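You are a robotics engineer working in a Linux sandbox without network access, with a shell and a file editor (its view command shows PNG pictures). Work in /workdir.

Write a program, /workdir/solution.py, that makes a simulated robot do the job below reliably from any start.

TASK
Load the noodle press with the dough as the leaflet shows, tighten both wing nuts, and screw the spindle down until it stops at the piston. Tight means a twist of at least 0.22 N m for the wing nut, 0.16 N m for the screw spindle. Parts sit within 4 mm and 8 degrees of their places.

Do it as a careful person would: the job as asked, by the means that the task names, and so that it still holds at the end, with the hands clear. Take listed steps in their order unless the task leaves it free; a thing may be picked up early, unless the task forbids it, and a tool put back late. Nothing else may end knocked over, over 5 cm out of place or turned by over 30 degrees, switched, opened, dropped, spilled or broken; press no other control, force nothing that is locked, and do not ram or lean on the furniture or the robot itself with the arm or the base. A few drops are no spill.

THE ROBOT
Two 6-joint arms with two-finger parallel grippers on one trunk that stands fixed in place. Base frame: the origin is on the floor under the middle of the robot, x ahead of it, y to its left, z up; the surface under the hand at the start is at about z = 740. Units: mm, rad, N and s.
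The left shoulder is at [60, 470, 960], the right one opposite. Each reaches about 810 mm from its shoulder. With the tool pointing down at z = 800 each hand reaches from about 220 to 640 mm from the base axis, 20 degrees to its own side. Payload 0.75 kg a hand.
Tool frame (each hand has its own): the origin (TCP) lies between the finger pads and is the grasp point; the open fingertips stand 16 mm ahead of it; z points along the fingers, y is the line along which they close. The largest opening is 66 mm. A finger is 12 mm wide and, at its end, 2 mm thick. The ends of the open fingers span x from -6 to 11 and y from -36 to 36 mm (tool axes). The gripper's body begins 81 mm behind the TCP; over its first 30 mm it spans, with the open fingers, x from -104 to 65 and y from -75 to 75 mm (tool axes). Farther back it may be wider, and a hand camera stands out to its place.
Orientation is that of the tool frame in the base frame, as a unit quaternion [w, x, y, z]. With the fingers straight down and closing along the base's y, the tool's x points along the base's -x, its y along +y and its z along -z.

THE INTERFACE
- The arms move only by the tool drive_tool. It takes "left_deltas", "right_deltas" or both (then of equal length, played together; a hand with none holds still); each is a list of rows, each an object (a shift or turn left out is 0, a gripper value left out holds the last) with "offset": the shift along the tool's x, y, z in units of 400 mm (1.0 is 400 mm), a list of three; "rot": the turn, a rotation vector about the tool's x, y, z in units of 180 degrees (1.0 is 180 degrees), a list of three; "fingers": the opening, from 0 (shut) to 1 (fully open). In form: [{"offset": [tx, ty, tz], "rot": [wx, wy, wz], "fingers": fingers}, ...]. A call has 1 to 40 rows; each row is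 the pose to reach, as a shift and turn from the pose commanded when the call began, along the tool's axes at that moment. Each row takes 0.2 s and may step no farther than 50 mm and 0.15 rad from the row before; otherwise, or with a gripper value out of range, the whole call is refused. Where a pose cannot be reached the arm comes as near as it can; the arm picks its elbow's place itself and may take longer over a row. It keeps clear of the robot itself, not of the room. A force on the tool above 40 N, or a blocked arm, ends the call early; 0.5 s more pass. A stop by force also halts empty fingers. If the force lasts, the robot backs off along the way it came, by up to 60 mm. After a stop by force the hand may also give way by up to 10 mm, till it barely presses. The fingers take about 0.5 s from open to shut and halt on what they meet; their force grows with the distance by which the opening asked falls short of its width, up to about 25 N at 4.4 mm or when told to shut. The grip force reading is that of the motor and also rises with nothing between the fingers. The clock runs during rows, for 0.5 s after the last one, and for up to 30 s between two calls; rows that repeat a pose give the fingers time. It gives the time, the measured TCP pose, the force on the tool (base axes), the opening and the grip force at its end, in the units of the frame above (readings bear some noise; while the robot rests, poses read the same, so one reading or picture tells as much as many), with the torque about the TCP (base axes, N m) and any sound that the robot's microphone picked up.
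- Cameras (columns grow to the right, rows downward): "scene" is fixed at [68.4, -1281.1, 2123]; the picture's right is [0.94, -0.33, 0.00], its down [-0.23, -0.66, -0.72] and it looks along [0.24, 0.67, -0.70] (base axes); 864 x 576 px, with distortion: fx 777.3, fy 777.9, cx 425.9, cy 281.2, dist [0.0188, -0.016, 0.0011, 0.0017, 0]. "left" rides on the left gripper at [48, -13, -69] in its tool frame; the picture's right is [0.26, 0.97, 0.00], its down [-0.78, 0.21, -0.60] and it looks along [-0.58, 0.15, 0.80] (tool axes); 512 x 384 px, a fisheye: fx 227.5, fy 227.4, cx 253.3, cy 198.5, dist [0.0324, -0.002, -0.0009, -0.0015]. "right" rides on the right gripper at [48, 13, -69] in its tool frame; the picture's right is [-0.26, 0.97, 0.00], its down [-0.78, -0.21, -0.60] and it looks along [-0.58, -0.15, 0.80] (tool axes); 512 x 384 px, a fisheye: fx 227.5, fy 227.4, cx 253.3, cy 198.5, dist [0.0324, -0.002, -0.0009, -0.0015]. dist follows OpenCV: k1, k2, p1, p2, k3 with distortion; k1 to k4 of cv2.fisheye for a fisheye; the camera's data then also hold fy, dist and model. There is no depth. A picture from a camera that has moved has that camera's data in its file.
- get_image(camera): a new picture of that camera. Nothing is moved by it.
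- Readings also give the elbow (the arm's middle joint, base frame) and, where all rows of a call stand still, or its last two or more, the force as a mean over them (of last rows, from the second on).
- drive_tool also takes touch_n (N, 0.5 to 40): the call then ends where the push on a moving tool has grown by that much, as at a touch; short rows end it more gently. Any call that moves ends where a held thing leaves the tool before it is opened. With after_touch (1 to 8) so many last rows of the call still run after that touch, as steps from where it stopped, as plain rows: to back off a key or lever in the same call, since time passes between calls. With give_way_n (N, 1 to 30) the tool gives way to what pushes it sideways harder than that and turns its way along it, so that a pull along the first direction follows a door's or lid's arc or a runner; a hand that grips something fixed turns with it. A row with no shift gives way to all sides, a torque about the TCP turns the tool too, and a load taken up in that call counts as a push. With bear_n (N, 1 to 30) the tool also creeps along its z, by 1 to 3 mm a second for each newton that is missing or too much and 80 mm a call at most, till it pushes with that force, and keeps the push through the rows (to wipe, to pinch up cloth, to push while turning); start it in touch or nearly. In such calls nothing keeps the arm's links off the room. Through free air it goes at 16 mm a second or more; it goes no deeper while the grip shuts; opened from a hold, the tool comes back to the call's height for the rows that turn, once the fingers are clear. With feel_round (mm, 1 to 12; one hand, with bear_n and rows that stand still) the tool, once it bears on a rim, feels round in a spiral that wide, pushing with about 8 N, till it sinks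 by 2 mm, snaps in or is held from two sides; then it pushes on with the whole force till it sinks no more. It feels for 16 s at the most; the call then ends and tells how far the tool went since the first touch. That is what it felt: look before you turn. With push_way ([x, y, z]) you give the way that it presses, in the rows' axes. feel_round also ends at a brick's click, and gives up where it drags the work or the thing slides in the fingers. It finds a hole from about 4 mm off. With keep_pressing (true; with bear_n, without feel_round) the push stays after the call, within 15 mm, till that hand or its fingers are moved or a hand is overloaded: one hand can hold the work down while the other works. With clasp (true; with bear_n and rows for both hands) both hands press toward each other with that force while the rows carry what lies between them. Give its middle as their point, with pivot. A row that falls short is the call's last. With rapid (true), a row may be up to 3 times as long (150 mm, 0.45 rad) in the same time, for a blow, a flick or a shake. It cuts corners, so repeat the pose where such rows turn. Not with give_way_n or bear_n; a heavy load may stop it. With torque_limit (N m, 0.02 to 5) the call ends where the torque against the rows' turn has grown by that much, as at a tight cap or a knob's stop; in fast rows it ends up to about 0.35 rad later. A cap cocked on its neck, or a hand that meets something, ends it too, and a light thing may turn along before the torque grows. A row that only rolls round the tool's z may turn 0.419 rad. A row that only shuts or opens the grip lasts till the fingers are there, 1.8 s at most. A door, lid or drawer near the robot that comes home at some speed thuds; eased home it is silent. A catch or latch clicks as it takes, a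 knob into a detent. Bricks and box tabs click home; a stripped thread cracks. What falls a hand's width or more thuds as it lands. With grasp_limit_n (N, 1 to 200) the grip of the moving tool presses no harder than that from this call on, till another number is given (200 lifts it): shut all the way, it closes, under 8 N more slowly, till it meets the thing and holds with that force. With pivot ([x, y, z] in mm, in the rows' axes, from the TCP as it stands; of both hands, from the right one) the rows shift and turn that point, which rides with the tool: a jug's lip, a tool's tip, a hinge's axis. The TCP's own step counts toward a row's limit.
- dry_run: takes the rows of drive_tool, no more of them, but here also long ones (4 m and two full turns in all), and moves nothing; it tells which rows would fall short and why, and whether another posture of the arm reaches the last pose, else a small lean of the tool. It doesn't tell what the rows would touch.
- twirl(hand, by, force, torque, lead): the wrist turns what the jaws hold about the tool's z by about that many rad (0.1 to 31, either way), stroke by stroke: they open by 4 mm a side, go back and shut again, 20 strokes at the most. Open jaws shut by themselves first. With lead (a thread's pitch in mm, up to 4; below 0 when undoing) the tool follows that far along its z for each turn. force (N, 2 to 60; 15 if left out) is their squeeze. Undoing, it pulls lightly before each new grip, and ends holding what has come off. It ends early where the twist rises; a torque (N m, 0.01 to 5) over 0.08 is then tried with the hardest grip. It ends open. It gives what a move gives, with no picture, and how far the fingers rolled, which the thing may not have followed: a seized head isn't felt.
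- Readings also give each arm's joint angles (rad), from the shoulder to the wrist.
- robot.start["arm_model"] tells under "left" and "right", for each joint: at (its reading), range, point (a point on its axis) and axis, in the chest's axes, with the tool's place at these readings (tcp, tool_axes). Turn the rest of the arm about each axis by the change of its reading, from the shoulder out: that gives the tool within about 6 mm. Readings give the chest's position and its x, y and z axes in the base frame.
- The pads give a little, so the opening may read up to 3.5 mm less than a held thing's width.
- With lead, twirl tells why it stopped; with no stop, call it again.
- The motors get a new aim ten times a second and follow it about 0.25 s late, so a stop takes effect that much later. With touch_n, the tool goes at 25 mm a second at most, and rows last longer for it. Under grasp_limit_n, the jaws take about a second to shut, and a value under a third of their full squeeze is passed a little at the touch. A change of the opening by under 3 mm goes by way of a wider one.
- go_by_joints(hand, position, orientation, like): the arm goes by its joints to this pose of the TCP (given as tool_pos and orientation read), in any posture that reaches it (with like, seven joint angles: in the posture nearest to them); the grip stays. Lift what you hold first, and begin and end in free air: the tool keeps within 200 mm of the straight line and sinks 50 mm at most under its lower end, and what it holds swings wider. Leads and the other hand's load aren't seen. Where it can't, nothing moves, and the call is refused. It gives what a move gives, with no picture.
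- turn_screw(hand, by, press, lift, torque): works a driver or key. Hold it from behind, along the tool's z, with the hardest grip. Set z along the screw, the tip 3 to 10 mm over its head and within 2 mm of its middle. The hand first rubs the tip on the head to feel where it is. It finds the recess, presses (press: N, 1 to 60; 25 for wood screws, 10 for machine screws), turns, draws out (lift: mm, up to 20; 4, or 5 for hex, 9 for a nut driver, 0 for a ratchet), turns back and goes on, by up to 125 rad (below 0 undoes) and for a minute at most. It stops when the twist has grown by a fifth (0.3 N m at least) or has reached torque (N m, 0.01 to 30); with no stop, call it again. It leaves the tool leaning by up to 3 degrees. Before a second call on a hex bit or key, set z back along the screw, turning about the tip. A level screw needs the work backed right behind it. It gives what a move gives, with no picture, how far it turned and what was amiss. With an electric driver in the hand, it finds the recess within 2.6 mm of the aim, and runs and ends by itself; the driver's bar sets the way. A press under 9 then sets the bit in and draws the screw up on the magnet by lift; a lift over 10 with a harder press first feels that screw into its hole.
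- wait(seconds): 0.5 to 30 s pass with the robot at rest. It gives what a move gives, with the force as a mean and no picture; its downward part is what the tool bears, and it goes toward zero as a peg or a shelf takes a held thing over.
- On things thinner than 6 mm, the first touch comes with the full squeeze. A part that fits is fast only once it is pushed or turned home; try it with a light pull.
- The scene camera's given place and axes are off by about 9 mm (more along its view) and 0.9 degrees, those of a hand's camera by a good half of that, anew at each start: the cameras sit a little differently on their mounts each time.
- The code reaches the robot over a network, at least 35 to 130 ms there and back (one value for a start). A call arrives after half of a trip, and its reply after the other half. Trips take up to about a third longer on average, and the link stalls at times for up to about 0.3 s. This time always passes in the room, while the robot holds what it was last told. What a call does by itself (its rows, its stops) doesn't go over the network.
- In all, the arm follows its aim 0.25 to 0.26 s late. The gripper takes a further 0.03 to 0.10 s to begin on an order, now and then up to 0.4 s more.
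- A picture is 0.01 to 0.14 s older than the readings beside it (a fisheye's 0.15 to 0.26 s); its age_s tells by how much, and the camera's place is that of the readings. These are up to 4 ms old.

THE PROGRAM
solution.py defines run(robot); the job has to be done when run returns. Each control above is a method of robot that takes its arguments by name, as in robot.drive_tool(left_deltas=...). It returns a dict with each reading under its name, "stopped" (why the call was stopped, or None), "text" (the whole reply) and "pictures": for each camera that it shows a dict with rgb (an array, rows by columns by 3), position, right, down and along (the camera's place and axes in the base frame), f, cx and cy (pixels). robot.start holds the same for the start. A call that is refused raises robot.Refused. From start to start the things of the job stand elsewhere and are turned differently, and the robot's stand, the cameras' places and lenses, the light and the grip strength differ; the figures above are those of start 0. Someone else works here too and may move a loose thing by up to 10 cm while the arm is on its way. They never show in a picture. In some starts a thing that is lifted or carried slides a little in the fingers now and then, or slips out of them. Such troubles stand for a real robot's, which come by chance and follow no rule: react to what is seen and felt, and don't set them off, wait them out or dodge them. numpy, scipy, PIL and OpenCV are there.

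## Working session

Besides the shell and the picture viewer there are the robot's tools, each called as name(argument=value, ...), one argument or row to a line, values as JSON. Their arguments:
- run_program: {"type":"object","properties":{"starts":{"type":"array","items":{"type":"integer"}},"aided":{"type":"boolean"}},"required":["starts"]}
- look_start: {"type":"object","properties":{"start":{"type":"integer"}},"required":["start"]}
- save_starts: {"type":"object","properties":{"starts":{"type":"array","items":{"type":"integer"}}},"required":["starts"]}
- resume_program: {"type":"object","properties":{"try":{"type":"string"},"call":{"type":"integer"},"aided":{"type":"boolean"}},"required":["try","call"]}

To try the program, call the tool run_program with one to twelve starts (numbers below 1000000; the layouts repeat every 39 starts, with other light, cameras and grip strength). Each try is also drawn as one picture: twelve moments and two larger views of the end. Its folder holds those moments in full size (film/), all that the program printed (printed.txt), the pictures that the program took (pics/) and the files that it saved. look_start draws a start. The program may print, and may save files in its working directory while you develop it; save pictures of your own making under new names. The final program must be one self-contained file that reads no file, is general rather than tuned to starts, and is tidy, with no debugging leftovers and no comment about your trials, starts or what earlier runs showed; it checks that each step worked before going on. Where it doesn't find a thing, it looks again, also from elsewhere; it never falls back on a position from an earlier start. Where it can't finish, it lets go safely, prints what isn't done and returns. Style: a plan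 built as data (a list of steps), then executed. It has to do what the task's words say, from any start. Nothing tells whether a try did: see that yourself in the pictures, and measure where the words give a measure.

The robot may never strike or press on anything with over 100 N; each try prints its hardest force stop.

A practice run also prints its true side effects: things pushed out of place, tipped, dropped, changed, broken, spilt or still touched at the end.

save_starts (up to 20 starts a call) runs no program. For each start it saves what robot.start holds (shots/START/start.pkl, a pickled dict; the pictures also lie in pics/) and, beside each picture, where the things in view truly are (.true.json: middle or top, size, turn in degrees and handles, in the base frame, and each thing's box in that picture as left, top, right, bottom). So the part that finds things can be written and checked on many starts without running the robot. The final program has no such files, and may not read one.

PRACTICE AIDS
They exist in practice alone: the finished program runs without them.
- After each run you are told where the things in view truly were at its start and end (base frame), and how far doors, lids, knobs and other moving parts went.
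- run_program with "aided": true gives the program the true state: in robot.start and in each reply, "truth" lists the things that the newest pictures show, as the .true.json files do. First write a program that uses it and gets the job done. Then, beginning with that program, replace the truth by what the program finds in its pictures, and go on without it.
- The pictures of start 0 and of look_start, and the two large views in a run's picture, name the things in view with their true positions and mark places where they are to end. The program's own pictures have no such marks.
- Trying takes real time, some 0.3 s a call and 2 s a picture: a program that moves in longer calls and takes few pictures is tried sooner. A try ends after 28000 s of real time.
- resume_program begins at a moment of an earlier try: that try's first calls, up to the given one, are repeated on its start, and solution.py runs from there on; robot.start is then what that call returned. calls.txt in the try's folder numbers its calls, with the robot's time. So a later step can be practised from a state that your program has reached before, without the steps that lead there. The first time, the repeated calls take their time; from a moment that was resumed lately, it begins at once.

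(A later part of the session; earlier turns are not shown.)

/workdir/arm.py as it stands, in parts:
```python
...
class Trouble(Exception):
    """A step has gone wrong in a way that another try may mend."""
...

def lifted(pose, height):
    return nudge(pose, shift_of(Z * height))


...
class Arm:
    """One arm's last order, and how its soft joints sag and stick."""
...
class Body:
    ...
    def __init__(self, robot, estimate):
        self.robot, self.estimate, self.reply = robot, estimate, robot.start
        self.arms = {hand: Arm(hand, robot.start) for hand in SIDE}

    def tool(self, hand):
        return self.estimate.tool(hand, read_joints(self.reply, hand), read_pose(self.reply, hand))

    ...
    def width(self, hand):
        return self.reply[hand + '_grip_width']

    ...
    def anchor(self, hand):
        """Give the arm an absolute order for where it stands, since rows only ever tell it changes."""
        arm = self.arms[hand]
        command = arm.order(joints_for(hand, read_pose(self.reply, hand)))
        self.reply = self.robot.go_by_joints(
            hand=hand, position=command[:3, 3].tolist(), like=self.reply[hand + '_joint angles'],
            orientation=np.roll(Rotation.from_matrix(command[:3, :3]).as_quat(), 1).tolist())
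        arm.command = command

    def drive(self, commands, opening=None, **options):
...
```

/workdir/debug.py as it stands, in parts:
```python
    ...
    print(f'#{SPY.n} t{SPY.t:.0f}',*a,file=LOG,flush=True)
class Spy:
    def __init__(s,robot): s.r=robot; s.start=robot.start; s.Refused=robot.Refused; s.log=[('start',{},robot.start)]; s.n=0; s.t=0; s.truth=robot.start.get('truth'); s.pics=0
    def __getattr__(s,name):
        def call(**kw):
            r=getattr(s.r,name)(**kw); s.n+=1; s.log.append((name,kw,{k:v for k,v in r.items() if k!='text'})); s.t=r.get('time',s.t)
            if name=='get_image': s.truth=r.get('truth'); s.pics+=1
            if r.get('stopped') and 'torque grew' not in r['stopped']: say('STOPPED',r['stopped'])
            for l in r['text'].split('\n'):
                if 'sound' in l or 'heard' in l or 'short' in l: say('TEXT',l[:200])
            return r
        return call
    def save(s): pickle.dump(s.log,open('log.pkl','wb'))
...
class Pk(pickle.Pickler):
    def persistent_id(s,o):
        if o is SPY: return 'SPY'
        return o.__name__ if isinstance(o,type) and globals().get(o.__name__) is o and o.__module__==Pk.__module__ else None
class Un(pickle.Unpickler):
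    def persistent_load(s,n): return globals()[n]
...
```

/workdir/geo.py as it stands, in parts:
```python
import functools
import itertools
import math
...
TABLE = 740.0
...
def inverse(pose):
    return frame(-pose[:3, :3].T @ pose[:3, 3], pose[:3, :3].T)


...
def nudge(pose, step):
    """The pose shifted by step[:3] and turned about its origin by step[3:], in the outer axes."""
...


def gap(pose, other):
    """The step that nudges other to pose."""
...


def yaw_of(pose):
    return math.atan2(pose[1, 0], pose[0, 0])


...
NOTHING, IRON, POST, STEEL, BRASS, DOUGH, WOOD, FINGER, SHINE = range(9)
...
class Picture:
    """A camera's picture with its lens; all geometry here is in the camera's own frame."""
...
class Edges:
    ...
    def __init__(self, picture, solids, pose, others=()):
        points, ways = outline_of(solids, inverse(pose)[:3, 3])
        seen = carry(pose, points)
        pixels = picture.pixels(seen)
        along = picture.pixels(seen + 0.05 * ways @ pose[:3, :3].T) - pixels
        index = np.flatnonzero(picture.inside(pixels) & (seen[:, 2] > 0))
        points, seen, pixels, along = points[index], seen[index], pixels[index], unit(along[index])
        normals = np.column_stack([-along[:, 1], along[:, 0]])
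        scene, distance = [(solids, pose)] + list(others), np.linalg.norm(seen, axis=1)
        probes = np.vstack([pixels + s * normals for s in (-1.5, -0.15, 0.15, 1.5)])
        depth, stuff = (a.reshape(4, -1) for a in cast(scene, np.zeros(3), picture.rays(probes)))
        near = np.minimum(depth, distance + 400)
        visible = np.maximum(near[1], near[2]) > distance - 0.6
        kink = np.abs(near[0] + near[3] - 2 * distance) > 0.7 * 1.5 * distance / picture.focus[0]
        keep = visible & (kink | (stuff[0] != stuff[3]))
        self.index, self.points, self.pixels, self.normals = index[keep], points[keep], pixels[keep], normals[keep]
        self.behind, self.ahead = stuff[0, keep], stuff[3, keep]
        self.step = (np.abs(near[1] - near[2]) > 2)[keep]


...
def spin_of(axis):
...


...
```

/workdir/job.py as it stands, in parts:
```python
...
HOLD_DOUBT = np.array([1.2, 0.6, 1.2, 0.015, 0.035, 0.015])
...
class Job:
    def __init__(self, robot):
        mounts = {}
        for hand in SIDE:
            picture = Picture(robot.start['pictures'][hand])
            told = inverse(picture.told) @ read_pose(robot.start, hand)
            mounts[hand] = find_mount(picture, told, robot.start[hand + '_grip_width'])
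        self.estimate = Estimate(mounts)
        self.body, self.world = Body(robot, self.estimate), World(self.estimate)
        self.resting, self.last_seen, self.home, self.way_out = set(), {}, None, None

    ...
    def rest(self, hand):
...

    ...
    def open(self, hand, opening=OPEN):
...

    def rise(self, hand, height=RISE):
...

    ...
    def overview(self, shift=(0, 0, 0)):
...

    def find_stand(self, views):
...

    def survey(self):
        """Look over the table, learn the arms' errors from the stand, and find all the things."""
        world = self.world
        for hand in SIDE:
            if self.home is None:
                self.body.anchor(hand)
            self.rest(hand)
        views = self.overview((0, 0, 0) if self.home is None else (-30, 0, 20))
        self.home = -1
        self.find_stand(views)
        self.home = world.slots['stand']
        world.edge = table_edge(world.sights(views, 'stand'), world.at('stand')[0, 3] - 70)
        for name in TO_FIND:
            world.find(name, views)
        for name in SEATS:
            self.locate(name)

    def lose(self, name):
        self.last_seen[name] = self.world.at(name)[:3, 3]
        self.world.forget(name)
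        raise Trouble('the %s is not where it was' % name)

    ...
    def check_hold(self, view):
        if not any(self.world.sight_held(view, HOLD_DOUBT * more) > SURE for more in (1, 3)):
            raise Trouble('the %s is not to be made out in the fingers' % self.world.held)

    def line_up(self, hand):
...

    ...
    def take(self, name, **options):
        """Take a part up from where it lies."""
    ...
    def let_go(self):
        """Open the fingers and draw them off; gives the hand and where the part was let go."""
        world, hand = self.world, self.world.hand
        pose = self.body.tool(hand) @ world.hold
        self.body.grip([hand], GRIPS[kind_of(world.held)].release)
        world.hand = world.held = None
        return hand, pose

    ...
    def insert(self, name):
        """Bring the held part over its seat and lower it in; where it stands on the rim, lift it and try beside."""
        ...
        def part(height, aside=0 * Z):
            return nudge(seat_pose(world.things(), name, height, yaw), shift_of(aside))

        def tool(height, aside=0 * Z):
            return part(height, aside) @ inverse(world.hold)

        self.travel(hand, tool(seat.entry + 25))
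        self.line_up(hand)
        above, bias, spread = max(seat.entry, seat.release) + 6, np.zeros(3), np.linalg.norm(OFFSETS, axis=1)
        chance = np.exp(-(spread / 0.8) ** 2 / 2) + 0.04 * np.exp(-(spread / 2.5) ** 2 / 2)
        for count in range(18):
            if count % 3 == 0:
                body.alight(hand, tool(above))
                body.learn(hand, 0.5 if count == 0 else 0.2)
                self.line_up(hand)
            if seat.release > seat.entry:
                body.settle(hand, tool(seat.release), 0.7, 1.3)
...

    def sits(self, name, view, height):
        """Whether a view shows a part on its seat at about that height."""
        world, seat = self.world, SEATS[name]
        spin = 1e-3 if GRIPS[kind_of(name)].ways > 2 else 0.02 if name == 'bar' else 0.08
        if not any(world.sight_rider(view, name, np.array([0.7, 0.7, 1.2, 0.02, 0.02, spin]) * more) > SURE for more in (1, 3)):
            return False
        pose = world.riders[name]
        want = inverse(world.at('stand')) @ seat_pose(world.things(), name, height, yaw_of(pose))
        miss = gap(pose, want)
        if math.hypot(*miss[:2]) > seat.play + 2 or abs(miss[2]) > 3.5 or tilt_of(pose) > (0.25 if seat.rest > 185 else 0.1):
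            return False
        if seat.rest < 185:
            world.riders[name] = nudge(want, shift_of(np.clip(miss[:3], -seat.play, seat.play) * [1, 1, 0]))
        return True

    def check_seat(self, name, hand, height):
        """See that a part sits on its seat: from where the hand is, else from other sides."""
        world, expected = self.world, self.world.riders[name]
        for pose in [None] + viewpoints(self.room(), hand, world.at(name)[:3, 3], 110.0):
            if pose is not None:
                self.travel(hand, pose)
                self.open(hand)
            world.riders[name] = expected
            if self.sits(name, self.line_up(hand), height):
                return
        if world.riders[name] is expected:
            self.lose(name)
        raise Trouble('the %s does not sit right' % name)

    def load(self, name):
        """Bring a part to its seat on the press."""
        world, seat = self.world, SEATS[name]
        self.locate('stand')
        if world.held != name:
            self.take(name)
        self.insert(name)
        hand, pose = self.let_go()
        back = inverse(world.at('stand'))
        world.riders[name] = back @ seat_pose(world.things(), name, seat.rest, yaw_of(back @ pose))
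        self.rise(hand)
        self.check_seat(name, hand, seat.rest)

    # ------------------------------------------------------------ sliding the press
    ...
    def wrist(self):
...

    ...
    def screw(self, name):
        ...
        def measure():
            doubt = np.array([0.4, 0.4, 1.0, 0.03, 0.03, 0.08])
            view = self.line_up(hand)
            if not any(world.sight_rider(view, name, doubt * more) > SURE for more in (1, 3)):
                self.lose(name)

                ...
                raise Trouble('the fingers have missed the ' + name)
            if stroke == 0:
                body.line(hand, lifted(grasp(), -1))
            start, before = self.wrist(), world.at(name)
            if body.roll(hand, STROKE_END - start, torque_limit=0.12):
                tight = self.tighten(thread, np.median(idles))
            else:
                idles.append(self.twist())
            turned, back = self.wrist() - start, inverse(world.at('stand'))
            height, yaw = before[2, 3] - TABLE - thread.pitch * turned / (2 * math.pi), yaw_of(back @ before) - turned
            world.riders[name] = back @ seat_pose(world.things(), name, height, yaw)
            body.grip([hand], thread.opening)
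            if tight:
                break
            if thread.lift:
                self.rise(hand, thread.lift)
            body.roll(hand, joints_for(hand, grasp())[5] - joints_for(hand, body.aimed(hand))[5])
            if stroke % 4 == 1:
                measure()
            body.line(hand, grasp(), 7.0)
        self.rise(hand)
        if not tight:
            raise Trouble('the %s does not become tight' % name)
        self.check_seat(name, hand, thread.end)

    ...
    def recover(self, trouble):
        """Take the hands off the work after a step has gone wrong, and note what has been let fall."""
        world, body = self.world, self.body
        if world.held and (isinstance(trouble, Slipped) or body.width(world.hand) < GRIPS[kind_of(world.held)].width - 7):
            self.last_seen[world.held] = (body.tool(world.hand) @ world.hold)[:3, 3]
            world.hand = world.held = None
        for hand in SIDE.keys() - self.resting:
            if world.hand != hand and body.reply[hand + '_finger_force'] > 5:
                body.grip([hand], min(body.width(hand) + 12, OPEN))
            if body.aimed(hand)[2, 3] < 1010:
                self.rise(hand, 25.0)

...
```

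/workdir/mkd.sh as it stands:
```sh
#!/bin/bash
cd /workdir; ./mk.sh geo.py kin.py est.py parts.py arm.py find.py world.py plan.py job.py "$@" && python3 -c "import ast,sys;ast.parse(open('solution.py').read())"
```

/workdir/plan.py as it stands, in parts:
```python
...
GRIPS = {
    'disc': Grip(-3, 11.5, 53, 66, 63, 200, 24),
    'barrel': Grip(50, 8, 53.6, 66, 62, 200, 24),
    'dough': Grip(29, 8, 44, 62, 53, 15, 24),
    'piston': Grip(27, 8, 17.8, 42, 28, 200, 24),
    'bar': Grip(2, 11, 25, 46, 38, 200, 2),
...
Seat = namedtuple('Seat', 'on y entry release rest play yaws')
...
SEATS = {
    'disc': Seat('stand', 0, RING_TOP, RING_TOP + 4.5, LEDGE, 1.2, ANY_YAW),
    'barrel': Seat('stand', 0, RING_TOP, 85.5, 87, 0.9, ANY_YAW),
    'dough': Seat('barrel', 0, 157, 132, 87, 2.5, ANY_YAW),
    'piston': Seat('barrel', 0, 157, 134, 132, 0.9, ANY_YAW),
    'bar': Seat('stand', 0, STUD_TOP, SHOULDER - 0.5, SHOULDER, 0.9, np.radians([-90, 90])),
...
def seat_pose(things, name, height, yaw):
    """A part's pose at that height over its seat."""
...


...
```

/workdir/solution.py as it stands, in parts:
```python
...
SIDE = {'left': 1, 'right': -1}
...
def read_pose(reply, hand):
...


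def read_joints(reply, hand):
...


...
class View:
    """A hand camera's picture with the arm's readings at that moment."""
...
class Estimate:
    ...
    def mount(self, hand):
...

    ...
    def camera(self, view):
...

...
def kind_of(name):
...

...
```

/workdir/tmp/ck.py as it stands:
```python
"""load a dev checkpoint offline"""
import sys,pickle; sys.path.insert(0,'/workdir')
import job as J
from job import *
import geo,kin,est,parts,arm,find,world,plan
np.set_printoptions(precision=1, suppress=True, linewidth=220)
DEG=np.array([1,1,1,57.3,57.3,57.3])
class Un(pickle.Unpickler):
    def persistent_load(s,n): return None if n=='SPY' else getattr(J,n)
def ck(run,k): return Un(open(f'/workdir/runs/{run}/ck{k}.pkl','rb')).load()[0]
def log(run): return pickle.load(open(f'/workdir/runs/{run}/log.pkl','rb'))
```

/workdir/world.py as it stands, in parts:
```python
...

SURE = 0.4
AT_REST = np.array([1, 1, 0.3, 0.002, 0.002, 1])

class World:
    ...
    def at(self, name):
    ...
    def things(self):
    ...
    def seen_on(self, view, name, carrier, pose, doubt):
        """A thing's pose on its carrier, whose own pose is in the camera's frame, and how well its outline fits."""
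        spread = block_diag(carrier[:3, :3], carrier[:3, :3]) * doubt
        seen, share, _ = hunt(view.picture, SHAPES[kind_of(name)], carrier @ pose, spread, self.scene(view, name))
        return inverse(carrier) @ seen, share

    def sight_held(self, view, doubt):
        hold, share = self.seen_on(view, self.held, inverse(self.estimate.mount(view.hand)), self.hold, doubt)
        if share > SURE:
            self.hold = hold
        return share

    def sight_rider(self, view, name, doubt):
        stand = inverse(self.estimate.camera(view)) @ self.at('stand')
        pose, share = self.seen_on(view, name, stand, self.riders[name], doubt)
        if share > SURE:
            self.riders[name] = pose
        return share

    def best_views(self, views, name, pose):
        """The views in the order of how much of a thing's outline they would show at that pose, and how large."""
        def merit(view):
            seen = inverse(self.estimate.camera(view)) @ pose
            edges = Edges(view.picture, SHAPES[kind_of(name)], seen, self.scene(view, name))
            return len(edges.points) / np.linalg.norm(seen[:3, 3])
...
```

View /workdir/tmp/m.png

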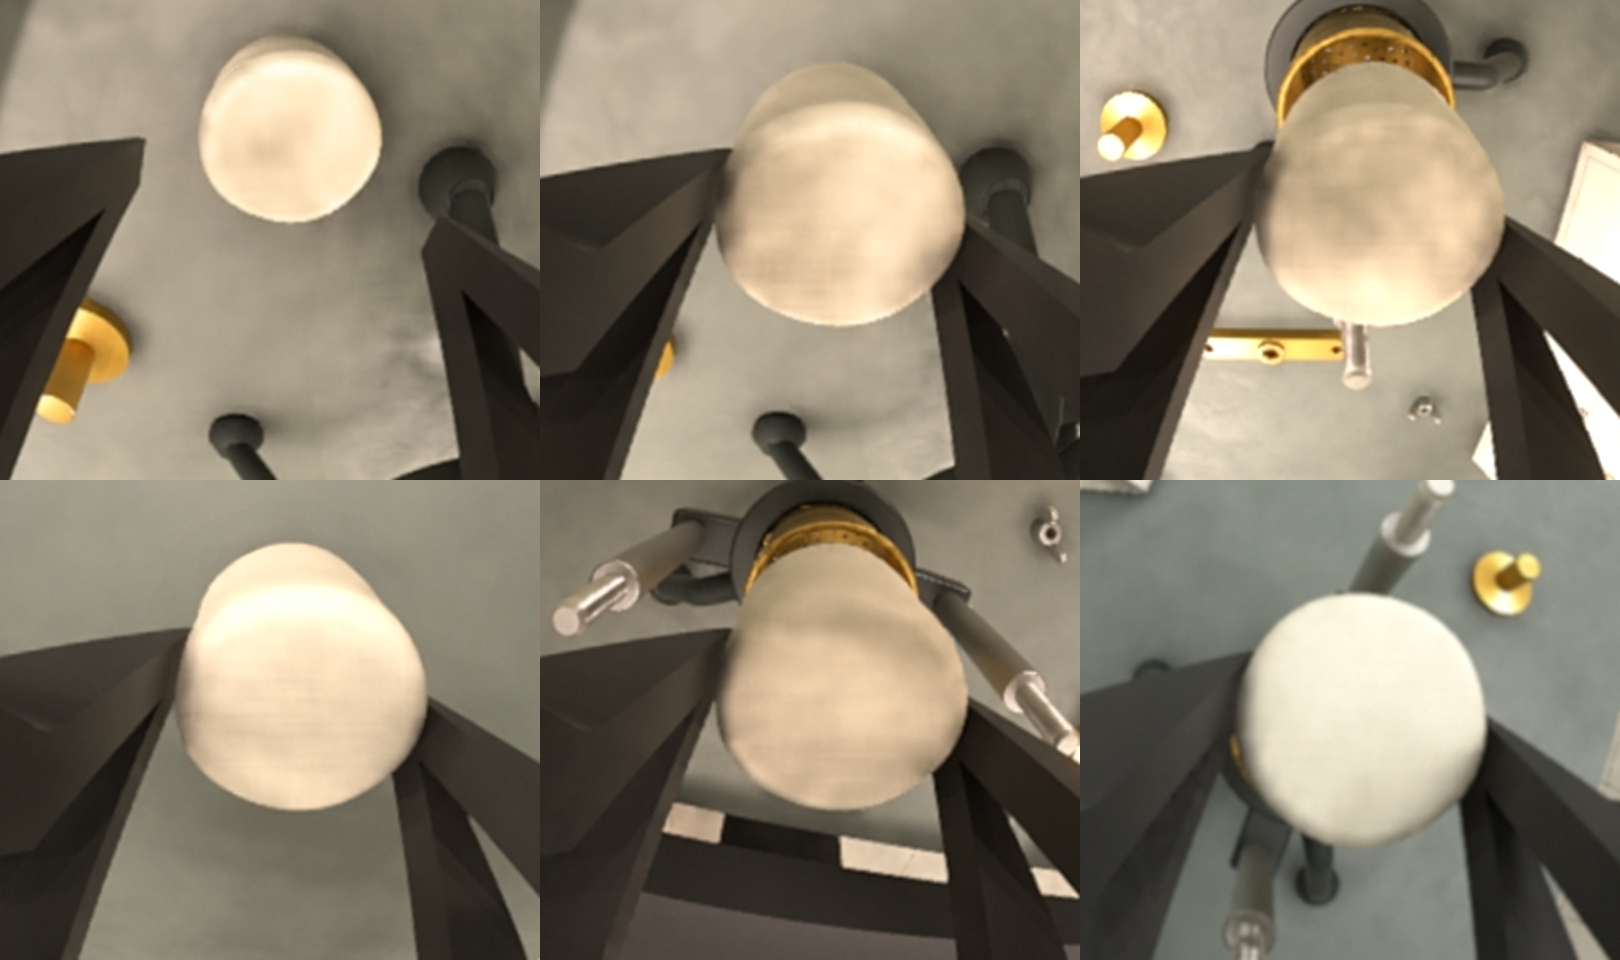

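```bash
cd /workdir && python3 - <<'E'
import re
def sub(f,a,b,n=1):
    s=open(f).read(); assert s.count(a)>=1,(f,a); open(f,'w').write(s.replace(a,b) if n==0 else s.replace(a,b,n))
sub('geo.py',"keep = visible & (kink | (stuff[0] != stuff[3]))","keep = visible & ((kink & (stuff[0] != DOUGH)) | (stuff[0] != stuff[3]))")
sub('world.py',"SURE = 0.4\n","SURE, SURE_OF_DOUGH = 0.4, 0.28\n")
sub('world.py',"""        return inverse(carrier) @ seen, share

    def sight_held(self, view, doubt):
        hold, share = self.seen_on(view, self.held, inverse(self.estimate.mount(view.hand)), self.hold, doubt)
        if share > SURE:
            self.hold = hold
        return share

    def sight_rider(self, view, name, doubt):
        stand = inverse(self.estimate.camera(view)) @ self.at('stand')
        pose, share = self.seen_on(view, name, stand, self.riders[name], doubt)
        if share > SURE:
            self.riders[name] = pose
        return share
""","""        return inverse(carrier) @ seen, share

    def find_on(self, view, name, carrier, pose, doubt):
        \"\"\"A thing's pose on its carrier, looked for close by and then farther off; None if it isn't seen.\"\"\"
        for more in (1, 3):
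            seen, share = self.seen_on(view, name, carrier, pose, doubt * more)
            if share > (SURE_OF_DOUGH if name == 'dough' else SURE):
                return seen
        return None

    def sight_held(self, view, doubt):
        hold = self.find_on(view, self.held, inverse(self.estimate.mount(view.hand)), self.hold, doubt)
        self.hold = self.hold if hold is None else hold
        return hold is not None

    def sight_rider(self, view, name, doubt):
        pose = self.find_on(view, name, inverse(self.estimate.camera(view)) @ self.at('stand'), self.riders[name], doubt)
        self.riders[name] = self.riders[name] if pose is None else pose
        return pose is not None
""")
sub('plan.py',"Seat('barrel', 0, 157, 132, 87, 2.5","Seat('barrel', 0, 157, 138, 87, 2.5")
sub('job.py',"if not any(self.world.sight_held(view, HOLD_DOUBT * more) > SURE for more in (1, 3)):","if not self.world.sight_held(view, HOLD_DOUBT):")
sub('job.py',"if not any(world.sight_rider(view, name, np.array([0.7, 0.7, 1.2, 0.02, 0.02, spin]) * more) > SURE for more in (1, 3)):","if not world.sight_rider(view, name, np.array([0.7, 0.7, 1.2, 0.02, 0.02, spin])):")
sub('job.py',"""            doubt = np.array([0.4, 0.4, 1.0, 0.03, 0.03, 0.08])
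            view = self.line_up(hand)
            if not any(world.sight_rider(view, name, doubt * more) > SURE for more in (1, 3)):
""","""            if not world.sight_rider(self.line_up(hand), name, np.array([0.4, 0.4, 1.0, 0.03, 0.03, 0.08])):
""")
sub('job.py',"self.resting, self.last_seen, self.home, self.way_out = set(), {}, None, None","self.resting, self.last_seen, self.home = set(), {}, None")
sub('job.py',"""        world = self.world
        for hand in SIDE:
            if self.home is None:
                self.body.anchor(hand)
            self.rest(hand)
        views = self.overview((0, 0, 0) if self.home is None else (-30, 0, 20))
        self.home = -1
        self.find_stand(views)
""","""        world, again = self.world, self.body.anchored
        for hand in SIDE:
            if not again:
                self.body.anchor(hand)
            self.rest(hand)
        views = self.overview((-30, 0, 20) if again else (0, 0, 0))
        self.find_stand(views)
""")
sub('arm.py',"        self.arms = {hand: Arm(hand, robot.start) for hand in SIDE}\n","        self.arms, self.anchored = {hand: Arm(hand, robot.start) for hand in SIDE}, False\n")
sub('arm.py',"        arm.command = command\n","        arm.command, self.anchored = command, True\n")
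sub('job.py',"""        world, hand = self.world, self.world.hand
        pose = self.body.tool(hand) @ world.hold
        self.body.grip([hand], GRIPS[kind_of(world.held)].release)
        world.hand""","""        world, body, hand = self.world, self.body, self.world.hand
        pose, grip = body.tool(hand) @ world.hold, GRIPS[kind_of(world.held)]
        body.grip([hand], grip.release)
        if body.width(hand) < (grip.width + grip.release) / 2:
            body.grip([hand], 0, grip.force)
            raise Trouble('the fingers have no room to open')
        world.hand""")
sub('job.py',"above, bias, spread = max(seat.entry, seat.release) + 6,","above, bias, spread = max(seat.entry, seat.release) + 9,")
sub('job.py',"""    def check_seat(self, name, hand, height):
        \"\"\"See that a part sits on its seat: from where the hand is, else from other sides.\"\"\"
        world, expected = self.world, self.world.riders[name]
""","""    def check_seat(self, name, height):
        \"\"\"See that a part sits on its seat: from where the last hand is, else from other sides.\"\"\"
        world, expected = self.world, self.world.riders[name]
        hand = 'right' if 'left' in self.resting else 'left'
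""")
sub('job.py',"""        if world.held != name:
            self.take(name)
        self.insert(name)
        hand, pose = self.let_go()
        back = inverse(world.at('stand'))
        world.riders[name] = back @ seat_pose(world.things(), name, seat.rest, yaw_of(back @ pose))
        self.rise(hand)
        self.check_seat(name, hand, seat.rest)
""","""        if name in world.riders:
            with contextlib.suppress(Misplaced):
                return self.check_seat(name, seat.rest)
        if world.held != name:
            self.take(name)
        self.insert(name)
        hand, pose = self.let_go()
        world.riders[name] = self.on_seat(name, seat.rest, pose)
        self.rise(hand)
        self.check_seat(name, seat.rest)
""")
sub('job.py',"""    def sits(self, name, view, height):""","""    def on_seat(self, name, height, like):
        \"\"\"A part's pose in the stand's frame when it is at that height on its seat, turned as in a given pose.\"\"\"
        back = inverse(self.world.at('stand'))
        return back @ seat_pose(self.world.things(), name, height, yaw_of(back @ like))

    def sits(self, name, view, height):""")
sub('job.py',"""        pose = world.riders[name]
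        want = inverse(world.at('stand')) @ seat_pose(world.things(), name, height, yaw_of(pose))
""","""        pose, want = world.riders[name], self.on_seat(name, height, world.at(name))
""")
sub('job.py',"""            turned, back = self.wrist() - start, inverse(world.at('stand'))
            height, yaw = before[2, 3] - TABLE - thread.pitch * turned / (2 * math.pi), yaw_of(back @ before) - turned
            world.riders[name] = back @ seat_pose(world.things(), name, height, yaw)
""","""            turned = self.wrist() - start
            height = before[2, 3] - TABLE - thread.pitch * turned / (2 * math.pi)
            world.riders[name] = self.on_seat(name, height, nudge(before, spin_of(-turned * Z)))
""")
sub('job.py',"self.check_seat(name, hand, thread.end)","self.check_seat(name, thread.end)")
sub('job.py',"raise Trouble('the %s is not where it was' % name)","raise Misplaced('the %s is not where it was' % name)")
sub('job.py',"raise Trouble('the %s does not sit right' % name)","raise Misplaced('the %s does not sit right' % name)")
sub('arm.py',"""def lifted(pose""","""class Misplaced(Trouble):
    \"\"\"A thing is not where it should be.\"\"\"


def lifted(pose""")
sub('geo.py',"import functools\n","import contextlib\nimport functools\n")
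sub('job.py',"""            self.last_seen[world.held] = (body.tool(world.hand) @ world.hold)[:3, 3]
            world.hand = world.held = None
""","""            name, pose = world.held, body.tool(world.hand) @ world.hold
            self.last_seen[name], world.hand, world.held = pose[:3, 3], None, None
            with contextlib.suppress(KeyError):
                seated = self.on_seat(name, SEATS[name].rest, pose)
                if np.linalg.norm(gap(world.at('stand') @ seated, pose)[:2]) < 10:
                    world.riders[name] = seated
""")
# debug: compact pictures, lag data
sub('debug.py',"s.log.append((name,kw,{k:v for k,v in r.items() if k!='text'}))","s.log.append((name,kw,small(r)))")
sub('debug.py',"class Spy:","""def small(r):
    o={k:v for k,v in r.items() if k!='text'}
    if o.get('pictures'): o['pictures']={c:{**p,'rgb':cv2.imencode('.jpg',np.asarray(p['rgb']),[cv2.IMWRITE_JPEG_QUALITY,96,cv2.IMWRITE_JPEG_SAMPLING_FACTOR,cv2.IMWRITE_JPEG_SAMPLING_FACTOR_444])[1]} for c,p in o['pictures'].items()}
    return o
class Spy:""")
sub('debug.py',"s.log=[('start',{},robot.start)]","s.log=[('start',{},small(robot.start))]")
sub('debug.py',"""        if o is SPY: return 'SPY'
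""","""        if o is SPY: return 'SPY'
        if o is JOB.body.reply: return 'SPY'
""")
sub('tmp/ck.py',"def log(run): return pickle.load(open(f'/workdir/runs/{run}/log.pkl','rb'))","""def log(run):
    L=pickle.load(open(f'/workdir/runs/{run}/log.pkl','rb'))
    for n,kw,r in L:
        for p in (r.get('pictures') or {}).values():
            if p['rgb'].ndim<3: p['rgb']=cv2.imdecode(p['rgb'],1)
    return L
def views(run):
    out=[]; last=None
    for n,kw,r in log(run):
        if 'left_tool_pos' in r: last=r
        if n=='get_image':
            h=kw['camera']; v=View(h,Picture(r['pictures'][h]),read_joints(last,h),read_pose(last,h),last[h+'_grip_width']); v.truth=r.get('truth'); out.append(v)
    return out""")
E
cat mk.sh; echo '{"last":14}' > cfg.json; ./mkd.sh debug.py; python3 -c "
import cv2,numpy as np
print(cv2.__version__, cv2.IMWRITE_JPEG_SAMPLING_FACTOR_444)"; python3 -m pyflakes solution.py 2>&1 | head; sed -n '/def screw/,/check_seat(name, thread.end)/p' job.py | head -5
```

```text
#!/bin/bash
cd /workdir; cat "$@" | grep -v -E '^from (geo|kin|models|dv|see|act|est|parts|arm|plan|job|find|world) import' > solution.py
4.12.0 1118481
python3.13: No module named pyflakes
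    def screw(self, name):
        """Turn a part down its thread in half turns until it is tight."""
        world, body, hand, thread, seat = self.world, self.body, 'right', THREADS[kind_of(name)], SEATS[name]
        self.locate('stand')
        if name not in world.riders:
```

run_program(
  starts=[0,8,21,35],
  aided=true,
)

```text
start 0: the program ran to its end; ended at 673 s after 371 calls; force stops 0; side effects: none; picture: runs/032_start0/film.png
truly, at the start (base frame, mm): noodle disc middle [627.0, 275.0, 782.0], turned 66.0 degrees; press barrel middle [388.0, 220.0, 775.0], turned 83.0 degrees; rice dough roll middle [346.0, 27.0, 762.0], turned 26.0 degrees; piston middle [423.0, -141.0, 762.0], turned -70.0 degrees; bridge bar middle [435.0, -387.0, 750.0], turned 45.0 degrees; wing nut middle [460.0, -259.0, 752.0], turned 53.0 degrees; wing nut middle [620.0, -210.0, 752.0], turned 143.0 degrees; screw spindle middle [603.0, 220.0, 786.0], turned -24.0 degrees; press stand middle [544.0, 20.0, 844.0], turned -90.0 degrees; steel saucer middle [420.0, 340.0, 745.0], turned 90.0 degrees; parts block middle [615.0, 247.0, 760.0], turned -114.0 degrees
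truly, at the end (base frame, mm): press barrel middle [401.0, -74.0, 862.0], turned 78.0 degrees; piston middle [401.0, -74.0, 894.0], turned -14.0 degrees; bridge bar middle [400.0, -73.0, 931.0], turned 111.0 degrees; wing nut middle [380.0, -20.0, 947.0], turned 50.0 degrees; wing nut middle [389.0, -402.0, 752.0], turned -132.0 degrees; screw spindle middle [603.0, 220.0, 786.0], turned -24.0 degrees; steel saucer middle [420.0, 340.0, 745.0], turned 90.0 degrees; press stand middle [423.0, -65.0, 844.0], turned -70.0 degrees; parts block middle [615.0, 247.0, 760.0], turned -114.0 degrees
  #119 trouble: the press is not yet within reach
  #273 trouble: the nut 2 is not where it was
  #349 trouble: the nut 2 does not go in
  #353 trouble: the nut 2 is not to be made out in the fingers
  #356 trouble: the nut 2 is not to be made out in the fingers
FAILED set the second wing nut on its stud the nut 2 is not to be made out in the fingers
  #361 trouble: the nut 2 is not to be made out in the fingers
  #364 trouble: the nut 2 is not to be made out in the fingers
0@0 1@29 2@46 3@65 4@82 5@101 6@134 7@154 8@171 9@254 end@371 t673 cpu44 pics89

start 8: the program ran to its end; ended at 833 s after 467 calls; force stops 0; side effects: none; picture: runs/032_start8/film.png
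truly, at the start (base frame, mm): noodle disc middle [523.0, 286.0, 782.0], turned 63.0 degrees; press barrel middle [438.0, 491.0, 775.0], turned 98.0 degrees; rice dough roll middle [304.0, 146.0, 762.0], turned -131.0 degrees; piston middle [277.0, 12.0, 762.0], turned -149.0 degrees; bridge bar middle [370.0, -188.0, 750.0], turned -177.0 degrees; wing nut middle [475.0, -69.0, 752.0], turned 38.0 degrees; wing nut middle [527.0, -277.0, 752.0], turned 167.0 degrees; screw spindle middle [496.0, 233.0, 786.0], turned -27.0 degrees; press stand middle [444.0, 70.0, 844.0], turned -90.0 degrees; parts block middle [510.0, 260.0, 760.0], turned -117.0 degrees; leaflet middle [699.0, -178.0, 873.0], turned -86.0 degrees; steel saucer middle [320.0, 390.0, 745.0], turned 90.0 degrees
truly, at the end (base frame, mm): press barrel middle [315.0, -55.0, 862.0], turned 32.0 degrees; piston middle [316.0, -56.0, 894.0], turned 160.0 degrees; bridge bar middle [317.0, -56.0, 931.0], turned -96.0 degrees; wing nut middle [310.0, -112.0, 947.0], turned 95.0 degrees; wing nut middle [323.0, 3.0, 947.0], turned 68.0 degrees; screw spindle middle [496.0, 233.0, 786.0], turned -27.0 degrees; steel saucer middle [320.0, 390.0, 745.0], turned 90.0 degrees; parts block middle [510.0, 260.0, 760.0], turned -117.0 degrees; press stand middle [341.0, -57.0, 844.0], turned -96.0 degrees
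  #195 trouble: stopped in row 8 (right hand): the held thing left the tool; the commanded pose is now the measured one
  #219 trouble: the fingers have missed the nut 1
  #248 trouble: stopped in row 9 (right hand): the held thing left the tool; the commanded pose is now the measured one
  #420 trouble: stopped in row 5 (right hand): the held thing left the tool; the commanded pose is now the measured one
  #434 trouble: the fingers have missed the nut 2
  #447 trouble: the fingers have missed the nut 2
  #459 trouble: the fingers have missed the nut 2
FAILED tighten the second wing nut the nut 2 is not where it was
0@0 1@29 2@47 3@65 4@82 5@100 6@116 7@138 8@156 9@284 10@341 end@467 t833 cpu44 pics93

start 21: the program ran to its end; ended at 467 s after 249 calls; force stops 0; side effects: none; picture: runs/032_start21/film.png
truly, at the start (base frame, mm): noodle disc middle [548.0, 270.0, 782.0], turned 92.0 degrees; press barrel middle [289.0, 69.0, 775.0], turned 38.0 degrees; rice dough roll middle [350.0, 422.0, 762.0], turned -100.0 degrees; piston middle [305.0, -191.0, 762.0], turned -10.0 degrees; bridge bar middle [478.0, -220.0, 750.0], turned 121.0 degrees; wing nut middle [308.0, -272.0, 752.0], turned 23.0 degrees; wing nut middle [418.0, -345.0, 752.0], turned 45.0 degrees; screw spindle middle [549.0, 210.0, 786.0], turned 2.0 degrees; press stand middle [444.0, -30.0, 844.0], turned -90.0 degrees; steel saucer middle [320.0, 290.0, 745.0], turned 90.0 degrees; parts block middle [548.0, 240.0, 760.0], turned -88.0 degrees
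truly, at the end (base frame, mm): press barrel middle [379.0, -91.0, 862.0], turned 20.0 degrees; piston middle [379.0, -91.0, 894.0], turned -3.0 degrees; bridge bar middle [378.0, -89.0, 931.0], turned 88.0 degrees; wing nut middle [308.0, -272.0, 752.0], turned 23.0 degrees; wing nut middle [371.0, -49.0, 947.0], turned 87.0 degrees; screw spindle middle [549.0, 210.0, 786.0], turned 2.0 degrees; steel saucer middle [320.0, 290.0, 745.0], turned 90.0 degrees; press stand middle [403.0, -91.0, 844.0], turned -92.0 degrees; parts block middle [548.0, 240.0, 760.0], turned -88.0 degrees
  #155 trouble: the nut 1 is held so that it cannot be fitted
  #156 trouble: the nut 1 is held so that it cannot be fitted
  #189 trouble: the nut 1 is not where it was
  #222 trouble: the nut 1 is not to be seen
FAILED set the first wing nut on its stud the nut 1 is not to be seen
0@0 1@29 2@52 3@70 4@89 5@109 6@125 7@145 end@249 t467 cpu43 pics92

start 35: the program ran to its end; ended at 360 s after 193 calls; force stops 0; side effects: none; picture: runs/032_start35/film.png
truly, at the start (base frame, mm): noodle disc middle [648.0, 314.0, 782.0], turned 119.0 degrees; press barrel middle [415.0, -7.0, 775.0], turned -67.0 degrees; rice dough roll middle [397.0, 212.0, 762.0], turned -165.0 degrees; piston middle [459.0, -99.0, 762.0], turned -13.0 degrees; bridge bar middle [446.0, -324.0, 750.0], turned -3.0 degrees; wing nut middle [490.0, -216.0, 752.0], turned -82.0 degrees; wing nut middle [564.0, -348.0, 752.0], turned 109.0 degrees; screw spindle middle [677.0, 261.0, 786.0], turned 29.0 degrees; press stand middle [594.0, 20.0, 844.0], turned -90.0 degrees
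truly, at the end (base frame, mm): press barrel middle [428.0, -118.0, 862.0], turned -40.0 degrees; piston middle [429.0, -118.0, 894.0], turned 12.0 degrees; bridge bar middle [427.0, -118.0, 931.0], turned 87.0 degrees; wing nut middle [408.0, -397.0, 752.0], turned -151.0 degrees; wing nut middle [564.0, -348.0, 752.0], turned 109.0 degrees; screw spindle middle [677.0, 261.0, 786.0], turned 29.0 degrees; steel saucer middle [470.0, 340.0, 745.0], turned 90.0 degrees; press stand middle [453.0, -119.0, 844.0], turned -93.0 degrees
  #90 trouble: the piston is not where it was
  #162 trouble: the nut 1 is held so that it cannot be fitted
  #163 trouble: the nut 1 is held so that it cannot be fitted
  #178 trouble: the nut 1 is not to be made out in the fingers
  #181 trouble: the nut 1 is not to be made out in the fingers
FAILED set the first wing nut on its stud the nut 1 is not to be made out in the fingers
  #186 trouble: the nut 1 is not to be made out in the fingers
0@0 1@29 2@48 3@67 4@85 5@117 6@133 7@152 end@193 t360 cpu38 pics67
```

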